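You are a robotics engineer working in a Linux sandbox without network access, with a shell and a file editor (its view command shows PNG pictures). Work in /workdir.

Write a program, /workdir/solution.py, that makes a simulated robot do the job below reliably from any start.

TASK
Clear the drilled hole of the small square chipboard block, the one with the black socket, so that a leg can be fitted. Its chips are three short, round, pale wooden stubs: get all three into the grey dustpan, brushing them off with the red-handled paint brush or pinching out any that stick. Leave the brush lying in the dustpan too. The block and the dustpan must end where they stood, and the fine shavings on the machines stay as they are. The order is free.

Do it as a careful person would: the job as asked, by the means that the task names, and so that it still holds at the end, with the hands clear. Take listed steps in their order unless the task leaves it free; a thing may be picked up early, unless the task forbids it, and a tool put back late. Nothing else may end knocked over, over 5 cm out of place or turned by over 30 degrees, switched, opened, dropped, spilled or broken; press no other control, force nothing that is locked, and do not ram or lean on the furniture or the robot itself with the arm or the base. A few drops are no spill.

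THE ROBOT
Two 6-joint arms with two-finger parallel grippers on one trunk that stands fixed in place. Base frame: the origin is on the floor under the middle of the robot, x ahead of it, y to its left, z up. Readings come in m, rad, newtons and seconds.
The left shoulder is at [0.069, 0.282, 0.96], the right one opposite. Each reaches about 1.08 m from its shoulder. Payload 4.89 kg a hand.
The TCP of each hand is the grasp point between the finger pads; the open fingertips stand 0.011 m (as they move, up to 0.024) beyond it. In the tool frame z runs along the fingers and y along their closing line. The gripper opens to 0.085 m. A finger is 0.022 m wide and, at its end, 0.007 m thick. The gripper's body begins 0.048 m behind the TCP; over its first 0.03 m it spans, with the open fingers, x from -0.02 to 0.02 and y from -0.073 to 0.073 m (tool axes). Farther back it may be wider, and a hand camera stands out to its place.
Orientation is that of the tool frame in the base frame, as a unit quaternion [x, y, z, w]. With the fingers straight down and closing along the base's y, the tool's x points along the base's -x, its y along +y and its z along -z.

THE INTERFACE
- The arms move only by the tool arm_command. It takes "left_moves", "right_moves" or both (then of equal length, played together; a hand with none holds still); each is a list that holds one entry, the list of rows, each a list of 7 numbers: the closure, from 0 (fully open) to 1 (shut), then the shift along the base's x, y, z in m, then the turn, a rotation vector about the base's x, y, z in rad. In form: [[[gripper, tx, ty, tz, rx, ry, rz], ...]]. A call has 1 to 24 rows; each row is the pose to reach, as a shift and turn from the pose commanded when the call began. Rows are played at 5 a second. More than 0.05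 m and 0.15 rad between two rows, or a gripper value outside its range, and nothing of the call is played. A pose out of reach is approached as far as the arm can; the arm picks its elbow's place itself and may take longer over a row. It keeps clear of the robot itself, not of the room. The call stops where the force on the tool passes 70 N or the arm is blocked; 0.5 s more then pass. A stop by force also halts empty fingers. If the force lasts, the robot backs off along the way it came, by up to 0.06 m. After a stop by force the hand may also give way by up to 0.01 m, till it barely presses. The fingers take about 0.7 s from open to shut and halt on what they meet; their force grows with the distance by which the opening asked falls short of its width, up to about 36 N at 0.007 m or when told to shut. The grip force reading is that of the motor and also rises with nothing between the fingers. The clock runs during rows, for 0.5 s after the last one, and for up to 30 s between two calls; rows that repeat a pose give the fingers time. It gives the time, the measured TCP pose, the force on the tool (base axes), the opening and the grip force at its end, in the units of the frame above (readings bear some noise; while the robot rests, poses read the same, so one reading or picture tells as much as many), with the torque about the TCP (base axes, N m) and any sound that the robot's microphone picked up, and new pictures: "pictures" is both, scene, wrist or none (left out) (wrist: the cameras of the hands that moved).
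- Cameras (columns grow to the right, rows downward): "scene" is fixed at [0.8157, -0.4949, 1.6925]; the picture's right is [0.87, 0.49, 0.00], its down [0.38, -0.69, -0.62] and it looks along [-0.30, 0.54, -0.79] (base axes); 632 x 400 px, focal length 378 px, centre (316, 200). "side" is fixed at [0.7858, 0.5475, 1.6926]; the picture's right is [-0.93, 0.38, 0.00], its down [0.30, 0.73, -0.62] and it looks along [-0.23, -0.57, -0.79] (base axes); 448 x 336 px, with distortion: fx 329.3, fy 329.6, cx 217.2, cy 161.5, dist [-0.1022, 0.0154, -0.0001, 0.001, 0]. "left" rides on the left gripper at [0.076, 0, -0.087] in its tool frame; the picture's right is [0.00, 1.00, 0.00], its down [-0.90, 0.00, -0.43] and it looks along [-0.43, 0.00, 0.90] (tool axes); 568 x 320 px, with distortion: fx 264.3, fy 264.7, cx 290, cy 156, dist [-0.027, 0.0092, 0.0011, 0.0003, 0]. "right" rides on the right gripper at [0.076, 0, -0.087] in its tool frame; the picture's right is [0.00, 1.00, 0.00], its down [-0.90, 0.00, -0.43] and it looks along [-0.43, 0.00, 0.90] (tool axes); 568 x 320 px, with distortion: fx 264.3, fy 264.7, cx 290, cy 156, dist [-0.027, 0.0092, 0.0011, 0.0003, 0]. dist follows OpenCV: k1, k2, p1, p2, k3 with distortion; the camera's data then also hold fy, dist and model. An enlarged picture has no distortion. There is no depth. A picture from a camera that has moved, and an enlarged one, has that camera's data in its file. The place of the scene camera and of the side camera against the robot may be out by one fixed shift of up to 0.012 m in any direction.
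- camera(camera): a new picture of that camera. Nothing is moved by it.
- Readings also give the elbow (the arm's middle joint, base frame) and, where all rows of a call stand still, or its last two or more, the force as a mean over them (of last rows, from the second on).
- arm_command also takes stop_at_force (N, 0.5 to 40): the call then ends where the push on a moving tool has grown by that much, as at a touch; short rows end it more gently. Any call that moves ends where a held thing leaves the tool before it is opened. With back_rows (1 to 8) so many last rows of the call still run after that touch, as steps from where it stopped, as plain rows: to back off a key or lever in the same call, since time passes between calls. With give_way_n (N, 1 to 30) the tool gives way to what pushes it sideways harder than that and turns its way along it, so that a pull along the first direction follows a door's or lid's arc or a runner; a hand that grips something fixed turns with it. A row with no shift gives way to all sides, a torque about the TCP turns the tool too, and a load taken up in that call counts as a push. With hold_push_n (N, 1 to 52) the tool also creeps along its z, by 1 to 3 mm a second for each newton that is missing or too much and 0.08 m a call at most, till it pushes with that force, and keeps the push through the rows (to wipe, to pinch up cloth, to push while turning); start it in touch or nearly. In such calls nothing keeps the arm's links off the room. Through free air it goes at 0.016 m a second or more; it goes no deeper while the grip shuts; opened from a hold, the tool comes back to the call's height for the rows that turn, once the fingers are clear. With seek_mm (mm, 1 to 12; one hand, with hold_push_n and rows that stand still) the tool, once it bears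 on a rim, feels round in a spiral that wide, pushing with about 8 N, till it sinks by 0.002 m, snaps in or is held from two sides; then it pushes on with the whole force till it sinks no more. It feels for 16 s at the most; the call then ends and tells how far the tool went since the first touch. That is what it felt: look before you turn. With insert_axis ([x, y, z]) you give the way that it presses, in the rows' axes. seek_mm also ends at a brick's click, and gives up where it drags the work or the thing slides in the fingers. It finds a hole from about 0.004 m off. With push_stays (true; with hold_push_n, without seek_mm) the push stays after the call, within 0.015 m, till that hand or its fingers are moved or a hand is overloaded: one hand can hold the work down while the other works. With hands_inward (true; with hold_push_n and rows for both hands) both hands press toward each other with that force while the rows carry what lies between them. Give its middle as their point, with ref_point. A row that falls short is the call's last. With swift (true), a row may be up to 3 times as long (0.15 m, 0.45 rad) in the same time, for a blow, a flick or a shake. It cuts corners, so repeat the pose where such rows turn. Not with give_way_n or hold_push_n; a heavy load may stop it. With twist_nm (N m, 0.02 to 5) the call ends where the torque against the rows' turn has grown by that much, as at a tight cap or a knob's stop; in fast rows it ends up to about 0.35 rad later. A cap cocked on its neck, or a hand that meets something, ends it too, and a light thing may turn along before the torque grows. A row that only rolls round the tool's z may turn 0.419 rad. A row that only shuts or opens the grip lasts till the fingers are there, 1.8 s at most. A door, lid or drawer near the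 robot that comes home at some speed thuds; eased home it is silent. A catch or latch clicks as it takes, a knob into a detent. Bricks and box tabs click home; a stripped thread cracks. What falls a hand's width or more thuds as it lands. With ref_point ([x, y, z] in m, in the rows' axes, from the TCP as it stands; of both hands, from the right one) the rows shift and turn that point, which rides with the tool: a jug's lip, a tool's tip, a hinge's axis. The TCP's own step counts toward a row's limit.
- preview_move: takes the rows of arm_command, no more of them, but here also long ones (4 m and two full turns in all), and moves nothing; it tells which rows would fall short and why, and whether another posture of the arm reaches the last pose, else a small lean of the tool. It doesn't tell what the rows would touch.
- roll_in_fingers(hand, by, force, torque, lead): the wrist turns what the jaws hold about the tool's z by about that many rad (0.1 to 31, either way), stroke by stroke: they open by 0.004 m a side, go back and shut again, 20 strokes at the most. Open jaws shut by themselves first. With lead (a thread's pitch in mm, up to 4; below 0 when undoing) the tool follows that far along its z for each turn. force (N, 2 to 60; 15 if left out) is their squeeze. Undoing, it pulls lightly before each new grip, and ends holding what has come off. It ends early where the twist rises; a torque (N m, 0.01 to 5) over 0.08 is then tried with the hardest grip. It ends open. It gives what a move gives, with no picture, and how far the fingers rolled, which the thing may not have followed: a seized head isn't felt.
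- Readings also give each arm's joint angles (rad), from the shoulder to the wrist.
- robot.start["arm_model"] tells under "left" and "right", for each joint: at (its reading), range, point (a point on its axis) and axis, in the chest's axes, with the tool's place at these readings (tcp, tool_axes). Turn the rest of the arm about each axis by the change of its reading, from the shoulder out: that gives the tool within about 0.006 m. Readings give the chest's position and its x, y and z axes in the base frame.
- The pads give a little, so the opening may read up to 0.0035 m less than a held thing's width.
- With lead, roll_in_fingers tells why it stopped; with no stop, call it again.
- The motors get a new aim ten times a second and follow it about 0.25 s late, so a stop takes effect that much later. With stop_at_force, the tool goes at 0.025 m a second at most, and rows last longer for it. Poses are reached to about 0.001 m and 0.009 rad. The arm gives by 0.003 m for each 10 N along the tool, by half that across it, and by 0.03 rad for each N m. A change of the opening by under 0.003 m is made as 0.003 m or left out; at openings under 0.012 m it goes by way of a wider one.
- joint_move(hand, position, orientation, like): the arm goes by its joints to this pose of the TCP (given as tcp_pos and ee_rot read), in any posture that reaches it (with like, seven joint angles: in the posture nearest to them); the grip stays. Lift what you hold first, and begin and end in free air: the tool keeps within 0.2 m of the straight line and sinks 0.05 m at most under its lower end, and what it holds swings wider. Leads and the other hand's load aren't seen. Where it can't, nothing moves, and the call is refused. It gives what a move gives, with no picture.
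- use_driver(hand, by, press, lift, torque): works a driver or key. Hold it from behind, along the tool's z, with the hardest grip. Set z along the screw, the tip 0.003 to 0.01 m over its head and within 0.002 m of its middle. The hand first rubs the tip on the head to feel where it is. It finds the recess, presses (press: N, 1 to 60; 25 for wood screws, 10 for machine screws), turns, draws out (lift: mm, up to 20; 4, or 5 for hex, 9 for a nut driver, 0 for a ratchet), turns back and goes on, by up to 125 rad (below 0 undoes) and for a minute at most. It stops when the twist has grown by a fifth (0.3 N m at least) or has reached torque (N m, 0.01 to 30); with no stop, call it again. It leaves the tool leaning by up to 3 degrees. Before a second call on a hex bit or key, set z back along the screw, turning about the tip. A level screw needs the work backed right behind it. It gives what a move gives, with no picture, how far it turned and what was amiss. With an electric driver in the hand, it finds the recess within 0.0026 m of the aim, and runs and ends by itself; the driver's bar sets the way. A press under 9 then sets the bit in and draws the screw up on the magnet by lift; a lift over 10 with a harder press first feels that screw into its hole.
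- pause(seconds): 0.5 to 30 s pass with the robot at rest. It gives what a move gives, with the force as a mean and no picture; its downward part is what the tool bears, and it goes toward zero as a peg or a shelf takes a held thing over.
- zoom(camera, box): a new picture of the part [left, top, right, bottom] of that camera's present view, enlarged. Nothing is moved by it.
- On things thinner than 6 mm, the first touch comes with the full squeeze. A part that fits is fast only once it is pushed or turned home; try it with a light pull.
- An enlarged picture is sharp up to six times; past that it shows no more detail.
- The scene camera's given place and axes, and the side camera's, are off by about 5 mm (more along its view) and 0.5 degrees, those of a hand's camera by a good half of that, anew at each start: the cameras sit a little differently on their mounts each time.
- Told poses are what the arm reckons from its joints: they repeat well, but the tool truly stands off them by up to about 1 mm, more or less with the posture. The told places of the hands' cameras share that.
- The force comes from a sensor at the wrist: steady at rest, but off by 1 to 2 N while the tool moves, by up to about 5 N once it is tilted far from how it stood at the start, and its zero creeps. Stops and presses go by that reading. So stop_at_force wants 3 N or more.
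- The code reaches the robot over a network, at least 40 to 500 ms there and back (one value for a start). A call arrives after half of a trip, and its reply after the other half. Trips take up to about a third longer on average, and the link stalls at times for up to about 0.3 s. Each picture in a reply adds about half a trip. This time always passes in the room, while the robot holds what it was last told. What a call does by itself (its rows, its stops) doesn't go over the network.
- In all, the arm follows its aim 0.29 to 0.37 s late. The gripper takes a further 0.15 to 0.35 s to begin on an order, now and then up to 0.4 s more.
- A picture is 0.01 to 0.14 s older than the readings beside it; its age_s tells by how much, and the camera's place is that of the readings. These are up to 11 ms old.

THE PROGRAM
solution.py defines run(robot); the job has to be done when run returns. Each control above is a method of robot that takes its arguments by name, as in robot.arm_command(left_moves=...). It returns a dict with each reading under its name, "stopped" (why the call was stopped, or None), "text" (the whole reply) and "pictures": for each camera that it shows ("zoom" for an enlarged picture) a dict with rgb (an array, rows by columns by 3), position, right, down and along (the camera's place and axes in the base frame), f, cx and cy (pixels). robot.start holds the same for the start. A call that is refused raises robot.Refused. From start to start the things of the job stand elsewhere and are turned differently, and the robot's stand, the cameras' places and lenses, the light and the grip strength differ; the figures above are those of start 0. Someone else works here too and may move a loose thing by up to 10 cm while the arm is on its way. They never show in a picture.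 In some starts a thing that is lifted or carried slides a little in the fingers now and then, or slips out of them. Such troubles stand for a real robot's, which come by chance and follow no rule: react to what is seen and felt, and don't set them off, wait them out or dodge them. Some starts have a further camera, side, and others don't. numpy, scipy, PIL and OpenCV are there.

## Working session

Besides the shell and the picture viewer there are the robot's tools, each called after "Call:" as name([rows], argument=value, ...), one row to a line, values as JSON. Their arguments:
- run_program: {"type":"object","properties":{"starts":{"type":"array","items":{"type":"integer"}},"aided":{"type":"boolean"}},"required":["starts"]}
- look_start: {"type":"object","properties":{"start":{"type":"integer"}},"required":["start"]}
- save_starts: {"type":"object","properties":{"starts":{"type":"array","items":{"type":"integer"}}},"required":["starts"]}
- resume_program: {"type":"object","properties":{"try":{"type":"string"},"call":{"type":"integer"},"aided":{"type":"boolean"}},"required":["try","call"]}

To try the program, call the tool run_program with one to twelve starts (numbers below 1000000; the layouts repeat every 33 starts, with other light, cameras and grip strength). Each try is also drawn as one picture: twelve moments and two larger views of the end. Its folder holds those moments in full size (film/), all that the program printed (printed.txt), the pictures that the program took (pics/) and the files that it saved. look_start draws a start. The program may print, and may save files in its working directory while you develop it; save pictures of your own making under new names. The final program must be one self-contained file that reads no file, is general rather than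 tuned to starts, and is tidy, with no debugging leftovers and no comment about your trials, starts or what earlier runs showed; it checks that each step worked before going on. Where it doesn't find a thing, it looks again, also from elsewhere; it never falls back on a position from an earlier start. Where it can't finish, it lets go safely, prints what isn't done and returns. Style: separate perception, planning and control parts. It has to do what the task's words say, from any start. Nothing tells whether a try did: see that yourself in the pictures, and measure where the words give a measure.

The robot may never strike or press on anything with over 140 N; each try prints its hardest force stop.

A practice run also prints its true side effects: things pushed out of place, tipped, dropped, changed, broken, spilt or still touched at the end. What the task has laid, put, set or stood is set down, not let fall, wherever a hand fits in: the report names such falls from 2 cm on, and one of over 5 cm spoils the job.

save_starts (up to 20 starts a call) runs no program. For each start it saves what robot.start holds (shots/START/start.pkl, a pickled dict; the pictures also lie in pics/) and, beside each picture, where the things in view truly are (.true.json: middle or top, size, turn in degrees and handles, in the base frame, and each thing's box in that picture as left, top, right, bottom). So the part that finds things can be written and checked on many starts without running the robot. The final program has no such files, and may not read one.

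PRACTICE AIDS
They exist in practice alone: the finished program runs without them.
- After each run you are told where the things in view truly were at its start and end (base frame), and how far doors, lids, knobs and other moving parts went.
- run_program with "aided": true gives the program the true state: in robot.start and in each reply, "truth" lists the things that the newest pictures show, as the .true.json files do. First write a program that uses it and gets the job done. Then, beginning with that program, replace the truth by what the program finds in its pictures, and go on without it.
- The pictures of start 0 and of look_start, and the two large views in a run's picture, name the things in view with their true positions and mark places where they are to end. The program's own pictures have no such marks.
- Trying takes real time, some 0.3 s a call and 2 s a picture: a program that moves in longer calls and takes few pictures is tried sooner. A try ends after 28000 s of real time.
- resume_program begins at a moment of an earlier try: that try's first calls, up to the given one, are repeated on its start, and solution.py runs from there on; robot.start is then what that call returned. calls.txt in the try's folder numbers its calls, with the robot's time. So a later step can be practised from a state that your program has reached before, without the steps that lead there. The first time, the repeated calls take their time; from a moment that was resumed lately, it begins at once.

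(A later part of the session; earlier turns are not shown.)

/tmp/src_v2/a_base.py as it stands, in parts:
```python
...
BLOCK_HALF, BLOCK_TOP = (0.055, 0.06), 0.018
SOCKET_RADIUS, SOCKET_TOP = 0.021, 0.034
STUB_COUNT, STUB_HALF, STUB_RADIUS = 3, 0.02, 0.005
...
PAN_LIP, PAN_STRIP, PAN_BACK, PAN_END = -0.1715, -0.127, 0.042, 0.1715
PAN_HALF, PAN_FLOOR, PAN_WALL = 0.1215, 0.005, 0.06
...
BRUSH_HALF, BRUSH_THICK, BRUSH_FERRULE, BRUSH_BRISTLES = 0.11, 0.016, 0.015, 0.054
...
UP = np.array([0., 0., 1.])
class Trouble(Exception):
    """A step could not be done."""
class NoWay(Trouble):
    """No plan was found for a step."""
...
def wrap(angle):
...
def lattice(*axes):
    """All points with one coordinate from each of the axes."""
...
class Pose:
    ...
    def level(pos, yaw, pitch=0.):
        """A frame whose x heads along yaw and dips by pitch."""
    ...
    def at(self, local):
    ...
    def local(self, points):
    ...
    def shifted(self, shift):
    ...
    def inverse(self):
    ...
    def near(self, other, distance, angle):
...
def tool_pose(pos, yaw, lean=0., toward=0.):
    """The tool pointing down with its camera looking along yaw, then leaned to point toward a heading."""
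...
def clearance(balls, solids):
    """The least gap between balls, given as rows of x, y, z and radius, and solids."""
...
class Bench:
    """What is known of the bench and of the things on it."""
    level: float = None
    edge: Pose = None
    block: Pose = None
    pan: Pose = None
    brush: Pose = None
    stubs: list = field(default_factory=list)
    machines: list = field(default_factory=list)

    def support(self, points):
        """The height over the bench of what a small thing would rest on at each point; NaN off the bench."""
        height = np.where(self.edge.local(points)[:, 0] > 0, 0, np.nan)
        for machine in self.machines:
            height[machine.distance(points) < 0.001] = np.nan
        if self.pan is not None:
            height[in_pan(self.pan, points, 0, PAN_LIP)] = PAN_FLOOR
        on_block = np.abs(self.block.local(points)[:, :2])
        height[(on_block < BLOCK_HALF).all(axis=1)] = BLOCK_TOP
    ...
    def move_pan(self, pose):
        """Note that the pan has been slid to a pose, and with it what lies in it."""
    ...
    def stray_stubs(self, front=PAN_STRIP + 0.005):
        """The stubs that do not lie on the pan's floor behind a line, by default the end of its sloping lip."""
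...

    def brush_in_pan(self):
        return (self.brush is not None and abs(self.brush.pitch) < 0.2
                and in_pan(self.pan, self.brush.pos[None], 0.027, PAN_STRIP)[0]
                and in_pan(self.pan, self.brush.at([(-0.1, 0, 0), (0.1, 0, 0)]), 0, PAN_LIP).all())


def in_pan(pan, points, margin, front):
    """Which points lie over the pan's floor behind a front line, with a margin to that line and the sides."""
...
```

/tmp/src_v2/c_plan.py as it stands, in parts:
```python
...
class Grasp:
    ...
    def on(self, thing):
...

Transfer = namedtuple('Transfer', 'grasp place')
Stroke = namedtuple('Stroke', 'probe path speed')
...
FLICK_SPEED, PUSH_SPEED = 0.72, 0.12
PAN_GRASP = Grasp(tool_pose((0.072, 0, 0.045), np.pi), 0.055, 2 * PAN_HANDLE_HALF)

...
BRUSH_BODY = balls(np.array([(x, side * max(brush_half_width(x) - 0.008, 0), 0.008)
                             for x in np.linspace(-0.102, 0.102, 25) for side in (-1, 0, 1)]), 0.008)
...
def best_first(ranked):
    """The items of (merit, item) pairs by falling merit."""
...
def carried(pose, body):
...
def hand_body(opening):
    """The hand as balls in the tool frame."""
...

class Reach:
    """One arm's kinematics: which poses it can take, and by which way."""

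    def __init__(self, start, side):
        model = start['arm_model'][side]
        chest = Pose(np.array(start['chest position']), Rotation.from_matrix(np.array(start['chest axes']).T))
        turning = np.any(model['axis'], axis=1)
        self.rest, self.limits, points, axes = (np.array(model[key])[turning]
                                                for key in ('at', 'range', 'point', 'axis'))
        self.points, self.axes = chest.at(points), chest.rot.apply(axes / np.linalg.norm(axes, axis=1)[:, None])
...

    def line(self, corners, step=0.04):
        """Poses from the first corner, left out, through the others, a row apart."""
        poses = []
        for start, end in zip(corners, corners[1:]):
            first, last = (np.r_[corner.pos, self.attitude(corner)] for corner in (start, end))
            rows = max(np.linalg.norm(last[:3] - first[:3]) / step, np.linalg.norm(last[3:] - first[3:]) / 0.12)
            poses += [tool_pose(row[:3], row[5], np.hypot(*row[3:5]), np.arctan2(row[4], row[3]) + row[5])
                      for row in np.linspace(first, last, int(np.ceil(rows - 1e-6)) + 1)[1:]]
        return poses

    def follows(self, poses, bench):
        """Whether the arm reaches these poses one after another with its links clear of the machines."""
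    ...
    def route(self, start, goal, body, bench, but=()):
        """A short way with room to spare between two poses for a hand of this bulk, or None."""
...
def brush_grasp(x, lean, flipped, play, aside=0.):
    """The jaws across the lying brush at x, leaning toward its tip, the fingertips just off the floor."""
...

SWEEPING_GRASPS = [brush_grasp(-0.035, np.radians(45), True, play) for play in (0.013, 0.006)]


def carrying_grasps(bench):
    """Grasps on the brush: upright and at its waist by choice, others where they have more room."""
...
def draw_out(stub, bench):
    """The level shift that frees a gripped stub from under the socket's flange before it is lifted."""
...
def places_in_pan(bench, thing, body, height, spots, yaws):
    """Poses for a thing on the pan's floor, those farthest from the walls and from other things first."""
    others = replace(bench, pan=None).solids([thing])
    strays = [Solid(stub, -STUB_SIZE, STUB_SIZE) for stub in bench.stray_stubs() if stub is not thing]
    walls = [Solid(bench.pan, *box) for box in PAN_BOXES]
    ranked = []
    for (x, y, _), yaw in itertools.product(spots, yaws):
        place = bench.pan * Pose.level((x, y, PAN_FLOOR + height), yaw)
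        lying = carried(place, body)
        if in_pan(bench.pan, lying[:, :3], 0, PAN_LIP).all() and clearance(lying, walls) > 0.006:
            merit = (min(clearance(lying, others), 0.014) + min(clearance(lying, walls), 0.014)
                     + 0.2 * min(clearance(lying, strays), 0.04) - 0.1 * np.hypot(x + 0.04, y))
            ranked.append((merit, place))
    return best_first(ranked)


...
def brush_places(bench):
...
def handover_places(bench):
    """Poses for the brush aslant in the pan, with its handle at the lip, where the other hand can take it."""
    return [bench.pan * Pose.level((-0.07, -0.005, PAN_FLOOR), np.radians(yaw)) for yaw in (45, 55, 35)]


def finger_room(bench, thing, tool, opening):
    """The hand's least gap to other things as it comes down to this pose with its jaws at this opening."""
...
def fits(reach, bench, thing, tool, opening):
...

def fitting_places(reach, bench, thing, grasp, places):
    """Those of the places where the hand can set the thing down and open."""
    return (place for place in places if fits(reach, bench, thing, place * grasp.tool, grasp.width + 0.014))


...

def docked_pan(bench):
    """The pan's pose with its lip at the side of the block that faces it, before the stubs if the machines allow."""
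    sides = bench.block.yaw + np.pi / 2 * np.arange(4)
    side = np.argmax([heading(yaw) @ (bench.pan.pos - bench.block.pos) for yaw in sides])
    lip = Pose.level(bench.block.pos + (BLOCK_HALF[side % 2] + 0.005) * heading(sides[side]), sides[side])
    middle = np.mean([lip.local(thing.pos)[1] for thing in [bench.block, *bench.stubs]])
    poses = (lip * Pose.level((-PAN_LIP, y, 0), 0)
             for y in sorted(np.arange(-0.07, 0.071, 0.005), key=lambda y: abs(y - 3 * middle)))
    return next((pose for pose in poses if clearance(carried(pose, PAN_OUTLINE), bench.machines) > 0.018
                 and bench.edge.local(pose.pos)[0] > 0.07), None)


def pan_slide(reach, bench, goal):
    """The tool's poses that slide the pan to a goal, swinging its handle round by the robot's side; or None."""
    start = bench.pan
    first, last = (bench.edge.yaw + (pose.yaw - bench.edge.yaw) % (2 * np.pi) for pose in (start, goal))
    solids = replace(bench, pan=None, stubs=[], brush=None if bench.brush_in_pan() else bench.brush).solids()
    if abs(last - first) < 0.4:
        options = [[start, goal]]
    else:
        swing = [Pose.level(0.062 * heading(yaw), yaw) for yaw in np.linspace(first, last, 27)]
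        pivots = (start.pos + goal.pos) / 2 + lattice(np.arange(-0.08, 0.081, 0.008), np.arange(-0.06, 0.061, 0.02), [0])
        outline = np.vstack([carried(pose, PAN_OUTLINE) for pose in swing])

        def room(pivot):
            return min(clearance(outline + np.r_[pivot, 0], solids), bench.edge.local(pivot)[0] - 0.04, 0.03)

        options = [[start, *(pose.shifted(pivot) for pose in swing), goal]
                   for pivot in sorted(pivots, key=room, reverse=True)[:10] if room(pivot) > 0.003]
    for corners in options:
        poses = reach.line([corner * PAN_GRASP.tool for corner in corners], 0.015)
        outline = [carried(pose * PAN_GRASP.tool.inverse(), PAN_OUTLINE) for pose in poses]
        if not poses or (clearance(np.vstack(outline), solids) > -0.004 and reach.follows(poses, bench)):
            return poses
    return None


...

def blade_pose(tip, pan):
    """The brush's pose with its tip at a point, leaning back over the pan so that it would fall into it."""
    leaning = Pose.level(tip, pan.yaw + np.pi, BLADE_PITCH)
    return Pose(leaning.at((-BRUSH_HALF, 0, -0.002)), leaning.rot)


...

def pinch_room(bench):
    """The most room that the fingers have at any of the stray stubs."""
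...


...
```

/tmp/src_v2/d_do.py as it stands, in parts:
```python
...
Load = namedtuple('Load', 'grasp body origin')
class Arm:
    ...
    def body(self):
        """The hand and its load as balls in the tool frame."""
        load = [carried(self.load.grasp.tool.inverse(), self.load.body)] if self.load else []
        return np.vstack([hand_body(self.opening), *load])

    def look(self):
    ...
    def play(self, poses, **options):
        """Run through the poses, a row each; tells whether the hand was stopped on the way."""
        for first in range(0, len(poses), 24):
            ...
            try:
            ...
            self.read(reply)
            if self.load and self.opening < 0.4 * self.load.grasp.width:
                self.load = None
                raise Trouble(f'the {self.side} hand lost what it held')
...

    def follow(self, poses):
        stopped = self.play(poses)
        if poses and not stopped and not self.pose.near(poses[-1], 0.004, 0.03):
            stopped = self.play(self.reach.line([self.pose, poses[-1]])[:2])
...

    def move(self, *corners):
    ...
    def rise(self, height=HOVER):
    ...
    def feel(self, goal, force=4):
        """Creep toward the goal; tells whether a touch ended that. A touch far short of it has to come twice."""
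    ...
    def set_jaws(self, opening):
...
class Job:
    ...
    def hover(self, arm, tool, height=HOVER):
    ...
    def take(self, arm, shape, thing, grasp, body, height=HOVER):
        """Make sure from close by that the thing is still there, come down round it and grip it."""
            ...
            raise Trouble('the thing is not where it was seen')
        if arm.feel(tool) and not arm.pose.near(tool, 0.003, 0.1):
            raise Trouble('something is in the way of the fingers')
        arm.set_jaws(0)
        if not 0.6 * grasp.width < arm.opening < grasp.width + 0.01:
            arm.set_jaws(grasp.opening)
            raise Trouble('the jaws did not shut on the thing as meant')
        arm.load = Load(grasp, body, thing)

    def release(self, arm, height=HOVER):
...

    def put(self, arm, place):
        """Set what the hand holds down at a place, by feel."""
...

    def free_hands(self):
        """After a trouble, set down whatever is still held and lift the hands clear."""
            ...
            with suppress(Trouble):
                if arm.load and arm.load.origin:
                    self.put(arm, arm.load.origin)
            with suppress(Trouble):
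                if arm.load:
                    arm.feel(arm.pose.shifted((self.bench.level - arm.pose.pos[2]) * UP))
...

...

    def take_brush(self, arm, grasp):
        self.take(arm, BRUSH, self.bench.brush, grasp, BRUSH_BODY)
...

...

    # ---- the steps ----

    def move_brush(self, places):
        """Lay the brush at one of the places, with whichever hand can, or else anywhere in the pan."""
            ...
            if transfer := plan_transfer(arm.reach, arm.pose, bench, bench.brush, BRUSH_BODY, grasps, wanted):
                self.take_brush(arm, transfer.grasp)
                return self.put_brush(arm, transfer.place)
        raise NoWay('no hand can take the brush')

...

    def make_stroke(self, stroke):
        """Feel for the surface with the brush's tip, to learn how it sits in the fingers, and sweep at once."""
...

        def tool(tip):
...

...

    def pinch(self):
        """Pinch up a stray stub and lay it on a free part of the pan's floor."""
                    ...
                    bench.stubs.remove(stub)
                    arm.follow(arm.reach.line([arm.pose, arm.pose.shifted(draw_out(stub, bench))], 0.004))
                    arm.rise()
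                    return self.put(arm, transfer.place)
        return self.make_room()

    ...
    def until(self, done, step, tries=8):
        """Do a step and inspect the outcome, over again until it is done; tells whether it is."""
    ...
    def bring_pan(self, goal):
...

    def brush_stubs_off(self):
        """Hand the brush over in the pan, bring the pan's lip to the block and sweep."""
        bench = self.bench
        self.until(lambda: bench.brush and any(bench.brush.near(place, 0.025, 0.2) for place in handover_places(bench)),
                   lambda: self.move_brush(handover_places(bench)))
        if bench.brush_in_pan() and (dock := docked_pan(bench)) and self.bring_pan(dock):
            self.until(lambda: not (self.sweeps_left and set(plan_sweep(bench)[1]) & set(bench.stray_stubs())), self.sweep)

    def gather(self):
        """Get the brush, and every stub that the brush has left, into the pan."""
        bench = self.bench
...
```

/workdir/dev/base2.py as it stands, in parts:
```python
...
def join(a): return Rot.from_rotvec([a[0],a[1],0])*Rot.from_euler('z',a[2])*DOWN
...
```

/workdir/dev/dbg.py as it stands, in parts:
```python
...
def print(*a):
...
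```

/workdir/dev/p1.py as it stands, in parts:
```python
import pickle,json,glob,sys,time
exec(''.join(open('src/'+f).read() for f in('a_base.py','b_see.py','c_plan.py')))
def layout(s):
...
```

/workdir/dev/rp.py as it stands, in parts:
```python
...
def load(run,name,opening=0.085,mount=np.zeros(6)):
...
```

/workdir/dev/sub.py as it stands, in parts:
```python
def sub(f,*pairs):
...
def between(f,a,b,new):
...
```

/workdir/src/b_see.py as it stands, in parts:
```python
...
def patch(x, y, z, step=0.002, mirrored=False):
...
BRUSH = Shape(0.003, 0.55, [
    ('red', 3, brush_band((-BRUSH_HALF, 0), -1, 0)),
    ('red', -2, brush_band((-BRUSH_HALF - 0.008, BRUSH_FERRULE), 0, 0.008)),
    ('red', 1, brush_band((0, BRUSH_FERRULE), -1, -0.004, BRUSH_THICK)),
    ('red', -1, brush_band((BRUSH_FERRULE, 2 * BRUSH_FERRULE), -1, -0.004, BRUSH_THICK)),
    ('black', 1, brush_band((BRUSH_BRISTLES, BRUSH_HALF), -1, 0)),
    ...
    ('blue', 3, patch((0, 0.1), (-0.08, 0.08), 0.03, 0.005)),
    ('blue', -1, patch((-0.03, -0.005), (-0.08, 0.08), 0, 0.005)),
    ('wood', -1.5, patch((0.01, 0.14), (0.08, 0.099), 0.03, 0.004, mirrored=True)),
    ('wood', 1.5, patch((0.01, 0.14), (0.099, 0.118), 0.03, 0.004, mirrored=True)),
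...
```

```bash
cd /workdir && python3 - <<'EOF'
import sys; sys.path.insert(0,'dev')
from sub import *
sub('b_see.py',("""    ('blue', -1, patch((-0.03, -0.005), (-0.08, 0.08), 0, 0.005)),
""","""    ('blue', -1, patch((-0.03, 0), (-0.08, 0.08), 0.015, 0.005)),
"""))
EOF
python3 dev/e3.py 2>&1 | grep -v '^     pan' | sed -e 's/^[^a]*all\([^)]*)\).*/\1/' | tr '\n' ';'; python3 /tmp/t.py
cat > /tmp/ed3.py <<'EOF'
import sys; sys.path.insert(0,'dev')
from sub import *
f='c_plan.py'
between(f,"Transfer = namedtuple","PAN_GRASP = ",'''Transfer = namedtuple('Transfer', 'grasp place way')
Sweep = namedtuple('Sweep', 'probe flicks pushes moved lay_down')

HOVER = 0.03
TRAVEL_GAP = 0.02
BLADE_GAP, BLADE_PITCH, BLADE_RAISED = 0.0035, np.radians(45), SOCKET_TOP + 0.025
STROKE_END = -0.04
FLICK_ROW, PUSH_ROW = 0.149, 0.024
''')
sub(f,('''class Reach:
''','''def laden_hand(grasp, body):
    """The hand with a thing in its grasp, as balls in the tool frame."""
    return np.vstack([hand_body(grasp.width), carried(grasp.tool.inverse(), body)])


class Reach:
'''),("def line(self, corners, step=0.04):","def line(self, corners, step=0.046):"),("first[3:]) / 0.12)","first[3:]) / 0.135)"),
('''SWEEPING_GRASPS = [brush_grasp(-0.035, np.radians(45), True, play) for play in (0.013, 0.006)]


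''',''),
('''            merit = (min(clearance(lying, others), 0.014) + min(clearance(lying, walls), 0.014)
''','''            room = clearance(lying, others)
            merit = (min(room, 0.014) - 0.05 * (room < 0.002) + min(clearance(lying, walls), 0.014)
'''),
('''    """Poses for the brush aslant in the pan, with its handle at the lip, where the other hand can take it."""
    return [bench.pan * Pose.level((-0.07, -0.005, PAN_FLOOR), np.radians(yaw)) for yaw in (45, 55, 35)]
''','''    """Poses for the brush aslant in the pan with its bristles at the lip, from which it can sweep."""
    return [bench.pan * Pose.level((-0.07, 0, PAN_FLOOR), np.radians(yaw)) for yaw in (135, 225, 125, 235)]
'''),
('''        if not poses or (clearance(np.vstack(outline), solids) > -0.004 and reach.follows(poses, bench)):
''','''        if not poses or (clearance(np.vstack(outline), solids) > -0.004
                         and reach.follows(poses + [poses[-1].shifted(PAN_WALL * UP)], bench)):
'''),
('''        pivots = (start.pos + goal.pos) / 2 + lattice(np.arange(-0.08, 0.081, 0.008), np.arange(-0.06, 0.061, 0.02), [0])
''','''        pivots = (start.pos + goal.pos) / 2 + lattice(np.linspace(-0.08, 0.08, 21), np.linspace(-0.06, 0.06, 7), [0])
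'''))
between(f,"def fitting_places(","def docked_pan(",'''def plan_carry(reach, start, bench, thing, body, grasp, places):
    """One of the first places where the hand can let go, by choice a near one, with the way there; or None."""
    fitting = (place for place in places if fits(reach, bench, thing, place * grasp.tool, grasp.width + 0.014))
    ranked = [(-len(reach.line([start, place * grasp.tool])) - 1.5 * rank, place)
              for rank, place in enumerate(itertools.islice(fitting, 8))]
    for place in best_first(ranked)[:3]:
        way = reach.route(start, (place * grasp.tool).shifted(HOVER * UP), laden_hand(grasp, body), bench, [thing])
        if way is not None:
            return Transfer(grasp, place, [start, *way])
    return None


def plan_transfer(reach, start, bench, thing, body, grasps, places):
    """A grasp and a place for a thing: of the first few that can be done, the shortest carry; or None."""
    def transfers():
        for grasp in sorted(grasps, key=lambda grasp: bench.failures_near(grasp.on(thing))):
            above = grasp.on(thing).shifted(HOVER * UP)
            if (fits(reach, bench, thing, grasp.on(thing), grasp.opening)
                    and (transfer := plan_carry(reach, above, bench, thing, body, grasp, places))
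                    and reach.route(start, above, hand_body(grasp.opening), bench) is not None):
                yield transfer

    ranked = [(-len(transfer.way) - 8 * rank, transfer)
              for rank, transfer in enumerate(itertools.islice(transfers(), 3))]
    return next(iter(best_first(ranked)), None)


''')
between(f,"def blade_pose(","def pinch_room(",'''SWEEPING_GRASP = brush_grasp(0.034, np.radians(20), True, 0.008)
# The tool's pose with the brush's tip at the origin of axes like the pan's; the handle leads, over the pan.
SWEEPING_TOOL = (Pose.level((0, 0, 0), np.pi, BLADE_PITCH) * Pose.level((-BRUSH_HALF, 0, -0.002), 0)
                 * SWEEPING_GRASP.tool)
SWEEPING_BODY = carried(SWEEPING_TOOL, laden_hand(SWEEPING_GRASP, BRUSH_BODY))


def sweeping_pose(tip, pan):
    return Pose(tip, pan.rot) * SWEEPING_TOOL


def raised(tip, bench):
    """A point over this one, where the brush's tip passes above the block and the stubs."""
    return np.r_[tip[:2], bench.level + BLADE_RAISED]


def sweeping_room(start, end, pan, solids):
    """The room round the brush and the hand as the tip goes from one point to another."""
    return clearance(np.vstack([carried(Pose(tip, pan.rot), SWEEPING_BODY) for tip in np.linspace(start, end, 30)]),
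                     solids)


def probe_spot(bench):
    """The spot on the block's top with the most room for the brush's tip to feel its way down."""
    spots = bench.block.pos + bench.pan.rot.apply(lattice([-0.047], np.arange(-0.06, 0.061, 0.01), [BLOCK_TOP]))
    solids = bench.solids([bench.brush])
    return max(spots, key=lambda spot: sweeping_room(spot + 0.01 * UP, spot + 0.02 * UP, bench.pan, solids))


def flick_for(stub, bench):
    """The tip's path for a quick stroke from the block into the pan; None if the brush cannot get behind the stub."""
    pan, height = bench.pan, bench.support(stub.pos[None])[0]
    if not height > PAN_FLOOR or abs(stub.pitch) > 0.15:
        return None
    x, y, _ = pan.local(stub.pos)
    fixed = replace(bench, stubs=[], brush=None).solids()
    for aside, run_up in itertools.product(sorted(np.arange(-0.018, 0.019, 0.003), key=abs), (0.1, 0.08, 0.06)):
        stops = np.minimum(x - run_up + FLICK_ROW * np.arange(3), STROKE_END)
        path = pan.at(lattice(stops, [y + aside], [height + BLADE_GAP]))
        if sweeping_room(path[0], path[-1], pan, fixed) > 0.0047:
            return path
    return None


def push_along(point, pan):
    """The tip's path for a slow stroke up the pan's lip and over its floor, in the lane of a point."""
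    lane = np.clip(pan.local(point)[1], -0.07, 0.07)
    path = [(PAN_LIP + 0.012, lane, 0.002), (PAN_STRIP, lane, PAN_FLOOR), (STROKE_END, lane, PAN_FLOOR)]
    return pan.at(path) + BLADE_GAP * UP


def plan_strokes(bench):
    """The flicks and the pushes that bring the stubs to the back of the pan, and the stubs that they move."""
    flicks, pushes, moved = [], [], []
    for stub in sorted(bench.stray_stubs(STROKE_END - 0.027), key=lambda stub: -stub.pos[2]):
        flick = flick_for(stub, bench)
        if flick is not None:
            flicks.append(flick)
        if flick is not None or in_pan(bench.pan, stub.pos[None], 0.025, PAN_LIP + 0.012)[0]:
            pushes.append(push_along(stub.pos if flick is None else flick[-1], bench.pan))
            moved.append(stub)
    return flicks, pushes, moved


def plan_sweep(reach, bench):
    """A whole sweep, up to laying the brush down before the swept stubs; None if it cannot be made."""
    flicks, pushes, moved = plan_strokes(bench)
    probe, pan = probe_spot(bench), bench.pan
    tips = [raised(probe, bench), *(tip for path in flicks + pushes for tip in path), raised(pushes[-1][-1], bench)]
    poses = [SWEEPING_GRASP.on(bench.brush), *(sweeping_pose(tip, pan) for tip in tips)]
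    swept = [Pose.level(path[-1] + (STUB_HALF + 0.006) * pan.axis, pan.yaw) for path in pushes]
    after = replace(bench, stubs=[stub for stub in bench.stubs if stub not in moved] + swept)
    lay_down = plan_carry(reach, poses[-1], after, bench.brush, BRUSH_BODY, SWEEPING_GRASP, brush_places(after))
    return Sweep(probe, flicks, pushes, moved, lay_down) if lay_down and reach.follows(reach.line(poses), bench) else None


def ready_to_sweep(reach, bench):
    """Whether the brush lies flat with its bristles toward the lip, and the hand has room at its ferrule."""
    brush = bench.brush
    return (bench.brush_in_pan() and abs(brush.pitch) < 0.1 and brush.axis @ bench.pan.axis < 0
            and fits(reach, bench, brush, SWEEPING_GRASP.on(brush), SWEEPING_GRASP.opening))


''')
sub('a_base.py',('''    machines: list = field(default_factory=list)
''','''    machines: list = field(default_factory=list)
    failed_grips: list = field(default_factory=list)
'''),('''    def brush_in_pan(self):''','''    def failures_near(self, tool):
        """How many grips have failed about this pose of the tool, and how many just at it."""
        return [sum(tool.near(failed, *within) for failed in self.failed_grips) for within in ((0.025, 4), (0.004, 0.15))]

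    def brush_in_pan(self):'''))
f='d_do.py'
sub(f,('''            if self.load and self.opening < 0.4 * self.load.grasp.width:
''','''            if self.load and (self.opening < 0.4 * self.load.grasp.width or 'left the tool' in str(reply['stopped'])):
'''),
('''    def follow(self, poses):
        stopped = self.play(poses)
''','''    def follow(self, poses, **options):
        stopped = self.play(poses, **options)
'''),
('''        load = [carried(self.load.grasp.tool.inverse(), self.load.body)] if self.load else []
        return np.vstack([hand_body(self.opening), *load])
''','''        return laden_hand(self.load.grasp, self.load.body) if self.load else hand_body(self.opening)
'''),
('''        if arm.feel(tool) and not arm.pose.near(tool, 0.003, 0.1):
            raise Trouble('something is in the way of the fingers')
        arm.set_jaws(0)
        if not 0.6 * grasp.width < arm.opening < grasp.width + 0.01:
            arm.set_jaws(grasp.opening)
            raise Trouble('the jaws did not shut on the thing as meant')
        arm.load = Load(grasp, body, thing)
''','''        if not arm.feel(tool) or arm.pose.near(tool, 0.003, 0.1):
            arm.set_jaws(0)
            if 0.6 * grasp.width < arm.opening < grasp.width + 0.01:
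                arm.load = Load(grasp, body, thing)
                return
            arm.set_jaws(grasp.opening)
        self.bench.failed_grips.append(tool)
        raise Trouble('the fingers did not get a grip')
'''))
between(f,"    def put(self, arm, place)","    def free_hands",'''    def put(self, arm, way, **options):
        """Take what the hand holds along a way that ends over its place, and set it down there by feel."""
        place = way[-1].shifted(-HOVER * UP)
        arm.follow(way + [place.shifted(0.01 * UP)], **options)
        arm.feel(place.shifted(-0.005 * UP))
        self.release(arm)

''')
sub(f,('''                if arm.load and arm.load.origin:
                    self.put(arm, arm.load.origin)
''','''                if arm.load and arm.load.origin:
                    self.hover(arm, arm.load.origin * arm.load.grasp.tool)
                    self.put(arm, [arm.pose])
'''))
between(f,"    def take_brush(self","    # ---- the steps",'''    def take_brush(self, arm, transfer):
        self.take(arm, BRUSH, self.bench.brush, transfer.grasp, BRUSH_BODY)
        self.bench.brush, self.brush_hint, self.brush_laid = None, transfer.place.pos, False

    def put_brush(self, arm, transfer, way=(), **options):
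        self.put(arm, [*way, *transfer.way], **options)
        self.bench.brush, self.brush_laid = transfer.place, True

''')
sub(f,('''                self.take_brush(arm, transfer.grasp)
                return self.put_brush(arm, transfer.place)
''','''                self.take_brush(arm, transfer)
                return self.put_brush(arm, transfer)
'''),('''                    arm.follow(arm.reach.line([arm.pose, arm.pose.shifted(draw_out(stub, bench))], 0.004))
                    arm.rise()
                    return self.put(arm, transfer.place)
''','''                    drawn = arm.pose.shifted(draw_out(stub, bench))
                    way = arm.reach.line([arm.pose, drawn], 0.004) + [drawn, drawn.shifted(HOVER * UP)]
                    return self.put(arm, way + transfer.way)
'''))
between(f,"    def make_stroke(self","    def pinch(self",'''    def tip_error(self, spot):
        """Feel for a surface with the brush's tip; tells how much lower in the fingers the tip sits than meant."""
        arm, touching = self.left, sweeping_pose(spot, self.bench.pan)
        touched = arm.feel(touching.shifted(-0.008 * UP), 3)
        error = arm.pose.pos[2] - touching.pos[2]
        if not touched or error > 0.01:
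            raise Trouble('the brush has shifted in the fingers')
        return error * UP

    def sweep(self):
        """Take the brush, sweep the stubs to the back of the pan and lay the brush down before them."""
        arm, bench, line = self.left, self.bench, self.left.reach.line
        if not ready_to_sweep(arm.reach, bench):
            return self.move_brush(handover_places(bench))
        if (plan := plan_sweep(arm.reach, bench)) is None:
            raise NoWay('there is no room to sweep')

        def tools(*tips):
            return [sweeping_pose(tip + error, bench.pan) for tip in tips]

        def down_to(tip):
            return line([way[-1], *tools(raised(tip, bench), tip)]) + tools(tip)

        def stroke(path, row):
            return line(tools(*path), row) + tools(path[-1], raised(path[-1], bench))

        self.take_brush(arm, plan.lay_down)
        way, error = [arm.pose.shifted(HOVER * UP), arm.pose.shifted(2 * HOVER * UP)], np.zeros(3)
        for path in plan.flicks:
            arm.follow(way + down_to(plan.probe + 0.012 * UP), swift=True)
            error = self.tip_error(plan.probe)
            way = line([arm.pose, *tools(path[0])]) + tools(path[0]) + stroke(path, FLICK_ROW)
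        for path in plan.pushes:
            way += down_to(path[0]) + stroke(path, PUSH_ROW)
        self.put_brush(arm, plan.lay_down, way, swift=True)
        self.sweeps_left -= 1

''')
between(f,"    def brush_stubs_off(self","    def gather(self",'''    def brush_stubs_off(self):
        """Hand the brush over in the pan, bring the pan's lip to the block and sweep."""
        bench = self.bench
        self.until(lambda: bench.brush and any(bench.brush.near(place, 0.025, 0.3) for place in handover_places(bench)),
                   lambda: self.move_brush(handover_places(bench)))
        if bench.brush_in_pan() and (dock := docked_pan(bench)) and self.bring_pan(dock):
            self.until(lambda: not (self.sweeps_left and set(plan_strokes(bench)[2]) & set(bench.stray_stubs())),
                       self.sweep, 5)

''')
EOF
python3 /tmp/ed3.py && dev/build.sh && cat > dev/p1.py.new <<'EOF'
if __name__=='__main__':
  for s in (map(int,sys.argv[1:]) if len(sys.argv)>1 else range(33)):
    b,L,R,y0=layout(s); t0=time.time(); txt=''
    for places in (handover_places(b),brush_places(b)):
        t=plan_transfer(R,tool_pose([b.block.pos[0]-0.06,-0.27,1.22],0),b,b.brush,BRUSH_BODY,carrying_grasps(b),places)
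        if t: break
    g=t.grasp; txt='room %.0f x%.0f yaw %.0f n%d way %d top %.0f;'%(1e3*finger_room(b,b.brush,g.on(b.brush),g.opening),g.tool.pos[0]*1e3,np.degrees(t.place.yaw),len(places),len(t.way),max(p.pos[2] for p in t.way)*1e3-900); b.brush=t.place
    t1=time.time()
    d=docked_pan(b); sl=d and pan_slide(L,b,d); t2=time.time()
    home=b.pan; b.move_pan(d); rd=ready_to_sweep(L,b); p=plan_sweep(L,b); back=pan_slide(L,b,home)
    if p:
        txt+=' probe %s'%np.round((p.probe-b.block.pos)*1e3)+' flicks '+' '.join(str(np.round((f[0]-b.block.pos)[:2]*1e3)) for f in p.flicks)
        pl=p.lay_down.place; txt+=' lay %s %.0f way %d'%(np.round(b.pan.local(pl.pos)[:2]*1e3),np.degrees(wrap(pl.yaw-b.pan.yaw)),len(p.lay_down.way))
        a=SWEEPING_GRASP.on(b.brush); ps=L.line([a.shifted(2*HOVER*UP),sweeping_pose(raised(p.probe,b),b.pan)],0.01)
        txt+=' in %.0f'%(1e3*clearance(np.vstack([carried(q,laden_hand(SWEEPING_GRASP,BRUSH_BODY)) for q in ps]),b.solids([b.brush])))
        txt+=' push %s'%[round(1e3*sweeping_room(q[1],q[-1],b.pan,b.solids([b.brush]))) for q in p.pushes]
    print(s,bool(sl),bool(back),rd,txt,'%.1f %.1f'%(t1-t0,time.time()-t2),flush=True)
EOF
sed -i "/^if __name__/,\$d" dev/p1.py && cat dev/p1.py.new >> dev/p1.py && rm dev/p1.py.new; echo; timeout 500 python3 dev/p1.py
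```

```text
 ( -5   2  0|0.97); ( -2   1  0|0.97); ( -4  -3  0|0.96); ( -4  -2  0|0.94); ( -5   3  0|0.98); ( -2  -1  0|0.96); ( -2  -1  0|0.96); ( -4  -1  0|0.96);0 [-5.  0.] 0.97; 2 [-3. -2.] 0.93; 17 [-5. -2.] 0.95; 6 [-5.  4.] 0.79; 27 [-2. -2.] 0.96; 31 [-10.  -1.] 0.91; 1 [-0.  2.] 0.95; 3 [-4.  3.] 0.95; 7 [-3. -0.] 0.95; 9 [-5.  2.] 0.98; 10 [-6. -2.] 0.97; 14 [-4. -2.] 0.94; 
0 True True True room 90 x-35 yaw -45 n4 way 10 top 91; probe [-60.  47.  18.] flicks [ 0. 80.] [-52.  60.] lay [-88.  14.] -130 way 10 in 28 push [9, 9] 1.1 0.9
1 True True True room 24 x-30 yaw -135 n4 way 10 top 93; probe [-60.  47.  18.] flicks [  0. 100.] [-52. 100.] lay [-66.  -0.] 130 way 12 in 16 push [9, 9] 1.5 1.0
2 True True True room 15 x41 yaw -135 n4 way 13 top 120; probe [-60.  47.  18.] flicks [  0. 100.] [-52. 100.] lay [-66.  -0.] 130 way 12 in 16 push [9, 9] 2.3 1.0
3 True True True room 24 x-40 yaw -45 n4 way 10 top 93; probe [-60.  47.  18.] flicks [  0. 100.] [-52.  80.] lay [-66. -14.] 130 way 12 in 28 push [9, 9] 1.2 1.0
4 True True True room 15 x83 yaw -135 n4 way 13 top 120; probe [-60.  47.  18.] flicks [  0. 100.] [-52. 100.] lay [-66.  -0.] 130 way 12 in 16 push [9, 9] 1.4 1.0
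5 True True True room 13 x86 yaw -135 n4 way 10 top 119; probe [-60.  47.  18.] flicks [  0. 100.] [-52. 100.] lay [-66.  -0.] 130 way 12 in 16 push [9, 9] 1.9 1.0
6 True True True room 27 x75 yaw -135 n4 way 9 top 88; probe [-60.  47.  18.] flicks [  0. 100.] [-52.  80.] lay [-66.  -0.] 130 way 12 in 16 push [9, 9] 1.1 1.0
7 True True True room 17 x-35 yaw -45 n4 way 12 top 91; probe [-60.  47.  18.] flicks [  0. 100.] [-52. 100.] lay [-66.  -0.] 130 way 12 in 28 push [9, 9] 1.3 1.0
8 True True True room 16 x-35 yaw -135 n4 way 10 top 61; probe [-60.  47.  18.] flicks [  0. 100.] [-52. 100.] lay [-66.  -0.] 130 way 12 in 16 push [9, 9] 0.9 1.0
9 True True True room 35 x-35 yaw -135 n4 way 18 top 91; probe [-60.  47.  18.] flicks [ 0. 80.] [-52.  60.] lay [-88.  14.] -130 way 10 in 15 push [9, 9] 1.5 1.0
10 True True True room 58 x-35 yaw -45 n4 way 10 top 91; probe [-60.  47.  18.] flicks [  0. 100.] [-52.  80.] lay [-88.  14.] -130 way 10 in 28 push [9, 9] 1.1 1.0
11 True True True room 71 x-35 yaw -135 n4 way 6 top 61; probe [-60.  47.  18.] flicks [ 0. 80.] [-52.  60.] lay [-88.  14.] -130 way 10 in 15 push [9, 9] 0.8 1.0
12 True True True room 16 x-40 yaw -135 n4 way 13 top 123; probe [-60.  47.  18.] flicks [  0. 100.] [-52. 100.] lay [-66.  -0.] 130 way 12 in 16 push [9, 9] 1.3 1.0
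13 True True True room 16 x48 yaw -135 n4 way 13 top 119; probe [-60.  47.  18.] flicks [  0. 100.] [-52. 100.] lay [-66.  -0.] 130 way 12 in 16 push [9, 9] 2.9 1.0
14 True True True room 14 x71 yaw -45 n4 way 14 top 90; probe [-60.  47.  18.] flicks [  0. 100.] [-52. 100.] lay [-66.  -0.] 130 way 12 in 28 push [9, 9] 1.9 1.0
15 True True True room 22 x-35 yaw -45 n4 way 12 top 91; probe [-60.  47.  18.] flicks [  0. 100.] [-52. 100.] lay [-66.  -0.] 130 way 12 in 28 push [9, 9] 1.2 1.0
16 True True True room 52 x-35 yaw -45 n4 way 9 top 91; probe [-60.  47.  18.] flicks [  0. 100.] [-52. 100.] lay [-66.  -0.] 130 way 12 in 28 push [9, 9] 1.1 1.0
17 True True True room 8 x71 yaw -45 n4 way 11 top 90; probe [-60.  47.  18.] flicks [  0. 100.] [-52.  80.] lay [-88.  14.] -130 way 10 in 28 push [9, 9] 2.5 0.9
18 True True True room 15 x37 yaw -45 n4 way 12 top 88; probe [-60.  47.  18.] flicks [  0. 100.] [-52. 100.] lay [-66.  -0.] 130 way 12 in 28 push [9, 9] 2.0 1.0
19 True True True room 17 x-35 yaw -135 n4 way 14 top 121; probe [-60.  47.  18.] flicks [  0. 100.] [-52.  80.] lay [-66.  -0.] 130 way 12 in 16 push [9, 9] 2.5 1.0
20 True True True room 14 x-40 yaw -45 n4 way 10 top 93; probe [-60.  47.  18.] flicks [  0. 100.] [-52. 100.] lay [-66.  -0.] 130 way 12 in 28 push [9, 9] 1.1 1.0
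21 True True True room 14 x-35 yaw -45 n4 way 9 top 91; probe [-60.  47.  18.] flicks [  0. 100.] [-52.  80.] lay [-66.  -0.] 130 way 12 in 28 push [9, 9] 1.1 1.0
22 True True True room 26 x-44 yaw -45 n4 way 9 top 93; probe [-60.  47.  18.] flicks [  0. 100.] [-52. 100.] lay [-66.  -0.] 130 way 12 in 28 push [9, 9] 1.2 1.0
23 True True True room 20 x-35 yaw -135 n4 way 19 top 261; probe [-60.  47.  18.] flicks [  0. 100.] [-52. 100.] lay [-66.  -0.] 130 way 12 in 16 push [9, 9] 1.3 1.0
24 True True True room 97 x-35 yaw -45 n4 way 8 top 91; probe [-60.  47.  18.] flicks [ 0. 80.] [-52.  60.] lay [-88.  14.] -130 way 10 in 28 push [9, 9] 1.1 0.9
25 True True True room 29 x-35 yaw -45 n4 way 9 top 91; probe [-60.  47.  18.] flicks [  0. 100.] [-52. 100.] lay [-66.  -0.] 130 way 12 in 28 push [9, 9] 1.2 1.0
26 True True True room 46 x-35 yaw -135 n4 way 12 top 91; probe [-60.  47.  18.] flicks [  0. 100.] [-52. 100.] lay [-66.  -0.] 130 way 12 in 16 push [9, 9] 1.4 1.0
27 True True True room 21 x75 yaw -135 n4 way 11 top 118; probe [-60.  47.  18.] flicks [  0. 100.] [-52. 100.] lay [-66.  -0.] 130 way 12 in 16 push [9, 9] 1.3 1.0
28 True True True room 71 x-35 yaw -45 n4 way 9 top 91; probe [-60.  47.  18.] flicks [  0. 100.] [-52. 100.] lay [-66.  -0.] 130 way 12 in 28 push [9, 9] 1.1 1.1
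29 True True True room 18 x-30 yaw -135 n4 way 12 top 123; probe [-60.  47.  18.] flicks [  0. 100.] [-52. 100.] lay [-66.  -0.] 130 way 12 in 16 push [9, 9] 2.4 1.1
30 True True True room 26 x-35 yaw -45 n4 way 11 top 91; probe [-60.  47.  18.] flicks [  0. 100.] [-52. 100.] lay [-66.  -0.] 130 way 12 in 28 push [9, 9] 1.2 1.1
31 True True True room 18 x-30 yaw -135 n4 way 13 top 123; probe [-60.  47.  18.] flicks [  0. 100.] [-52.  80.] lay [-77.  -0.] 130 way 12 in 16 push [9, 9] 1.9 1.1
32 True True True room 66 x-35 yaw -45 n4 way 9 top 91; probe [-60.  47.  18.] flicks [  0. 100.] [-52. 100.] lay [-66.  -0.] 130 way 12 in 28 push [9, 9] 1.2 1.1
```

```bash
cd /workdir; wc -l src/*.py solution.py dev/dbg.py; cat dev/dbg.py; cat dev/build.sh
```

```text
   246 src/a_base.py
   403 src/b_see.py
   462 src/c_plan.py
   450 src/d_do.py
  1564 solution.py
    78 dev/dbg.py
  3203 total


# ---------------- development logging ----------------
import time as _time
import pickle as _pickle, builtins as _b
_T = {}; _LOG = []; _ST = []
def print(*a):
    t = ' '.join(map(str, a)); _LOG.append(t)
    if t[:1] not in '# ': _b.print(t)
def _pl(p): return None if p is None else (p.pos.copy(), p.rot.as_quat())
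def _state(j, name):
    b = j.bench
    _ST.append(dict(n=j.left.robot.n, name=name, level=b.level, edge=_pl(b.edge), block=_pl(b.block), pan=_pl(b.pan), brush=_pl(b.brush), stubs=[_pl(s) for s in b.stubs],
        machines=[(_pl(m.frame), m.low, m.high) for m in b.machines], left=_pl(j.left.pose), right=_pl(j.right.pose), mounts=(j.left.mount, j.right.mount), truth=dict(_T)))
def _fmt(p):
    return 'None' if p is None else ('(%.0f %.0f %.0f y%.0f p%.0f)' % (*(p.pos * 1e3), np.degrees(p.yaw), np.degrees(p.pitch))).replace(' p-0)', ')').replace(' p0)', ')')
def _tr(n):
    return ''.join('(%.0f %.0f %.0f y%.0f t%s)' % (*(np.array(t['centre']) * 1e3), t['yaw'], t.get('tilt')) for t in _T.get(n, []))
class _R:
    def __init__(s, r):
        s.r = r; s.start = r.start; s.Refused = r.Refused; s.n = 0; s.t = 0
    def note(s, rep):
        s.n += 1; new = {}
        for t in rep.get('truth') or []:
            if 'centre' in t: new.setdefault(t['name'].split()[-1], []).append(t)
        _T.update(new); s.t = rep.get('time', s.t); return rep
    def camera(s, **k): return s.note(s.r.camera(**k))
    def arm_command(s, **k):
        rep = s.last = s.note(s.r.arm_command(**k))
        if rep['stopped'] and 'changed by as much' not in rep['stopped']: print('   STOP', s.n, rep['stopped'][:110])
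        return rep
def _log(name, after):
    f = getattr(Job, name)
    def g(self, *a, **k):
        t0 = _time.process_time()
        try: r = f(self, *a, **k)
        except Trouble as e:
            print('#%d %s FAILED %s' % (self.left.robot.n, name, e)); _state(self, name + ' FAILED')
            if 'sent' in str(e): print('   ', self.left.robot.last['text'][:400].replace('\n', ' '))
            if 'jaws' in str(e) or 'way of' in str(e) or 'shifted' in str(e): print('    widths', _W[-3:], 'short by %.1f' % (_SL[0] * 1e3 + 6))
            raise
        print('#%d t%.0f c%.0f %s %s' % (self.left.robot.n, self.left.robot.t, _time.process_time() - t0, name, after(self, *a)))
        _state(self, name)
        return r
    setattr(Job, name, g)
_log('survey_left', lambda j: str(np.round(j.left.mount * 1e3, 1)) + 'level %.4f block %s T%s stubs %s edge %s mach %d' % (j.bench.level, _fmt(j.bench.block), _tr('block'), ' '.join(map(_fmt, j.bench.stubs)), _fmt(j.bench.edge), len(j.bench.machines)))
_log('survey_right', lambda j: 'brush %s T%s pan %s mach %s' % (_fmt(j.bench.brush), _tr('brush'), _fmt(j.bench.pan), ' '.join({_fmt(m.frame): 0 for m in j.bench.machines})))
_log('inspect', lambda j: 'pan %s T%s brush %s T%s block %s T%s\n      %s T%s' % (_fmt(j.bench.pan), _tr('dustpan'), _fmt(j.bench.brush), _tr('brush'), _fmt(j.bench.block), _tr('block'), ''.join(map(_fmt, j.bench.stubs)), _tr('dowel')))
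_log('take', lambda j, arm, sh, th, g, *b: '%s at %s open %.3f w %.4f got %.4f' % (arm.side, np.round(g.tool.pos * 1e3), g.opening, g.width, arm.opening))
_log('put', lambda j, arm, p: _fmt(p))
_log('make_stroke', lambda j, s: 'slip %.1f %s -> %s v%.2f' % (_SL[0] * 1e3, np.round((s.path[0] - j.bench.block.pos) * 1e3), np.round((s.path[-1] - j.bench.block.pos) * 1e3), s.speed) + _peek(j))
def _peek(j):
    if not PEEK: return ''
    _T.pop('dowel', None); j.left.robot.camera(camera='scene')
    return ' T' + ''.join('(%.0f %.0f %.0f y%.0f)' % (*((np.array(t['centre']) - j.bench.block.pos) * 1e3), t['yaw']) for t in _T.get('dowel', []))
PEEK = True
_log('make_room', lambda j: '')
_SL = [0]; _W = []
_sj = Arm.set_jaws
def _sjw(self, o): _sj(self, o); _W.append(round(self.opening, 4))
Arm.set_jaws = _sjw
_feel = Arm.feel
def _fl(self, goal, force=4):
    r = _feel(self, goal, force); _SL[0] = self.pose.pos[2] - goal.pos[2] - 0.006; return r
Arm.feel = _fl
_shown = Shape.shown
def _sh(self, view, pose):
    vis = sum(np.abs(l[:, 3]) @ view.read(c, self.placed(l[:, :3], pose, view))[1] for (c, _), l in self.layers.items())
    print('   shown %.2f of %.2f' % (self.score([view], pose) / max(vis, 1e-6), vis)); return _shown(self, view, pose)
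Shape.shown = _sh
_run = run
_log('pinch', lambda j: '')
def run(robot):
    r = _R(robot)
    try: _run(r)
    finally:
        open('log.txt', 'w').write('\n'.join(_LOG) + '\n')
        _pickle.dump(dict(states=_ST, start={k: v for k, v in robot.start.items() if k != 'pictures'}), open('states.pkl', 'wb'))
#!/bin/bash
cd /workdir
{ cat src/a_base.py; echo; cat src/b_see.py; echo; cat src/c_plan.py; echo; cat src/d_do.py; for f in "$@"; do cat dev/$f.py; done; } > solution.py
python3 -c "import solution" && rm -rf __pycache__
```

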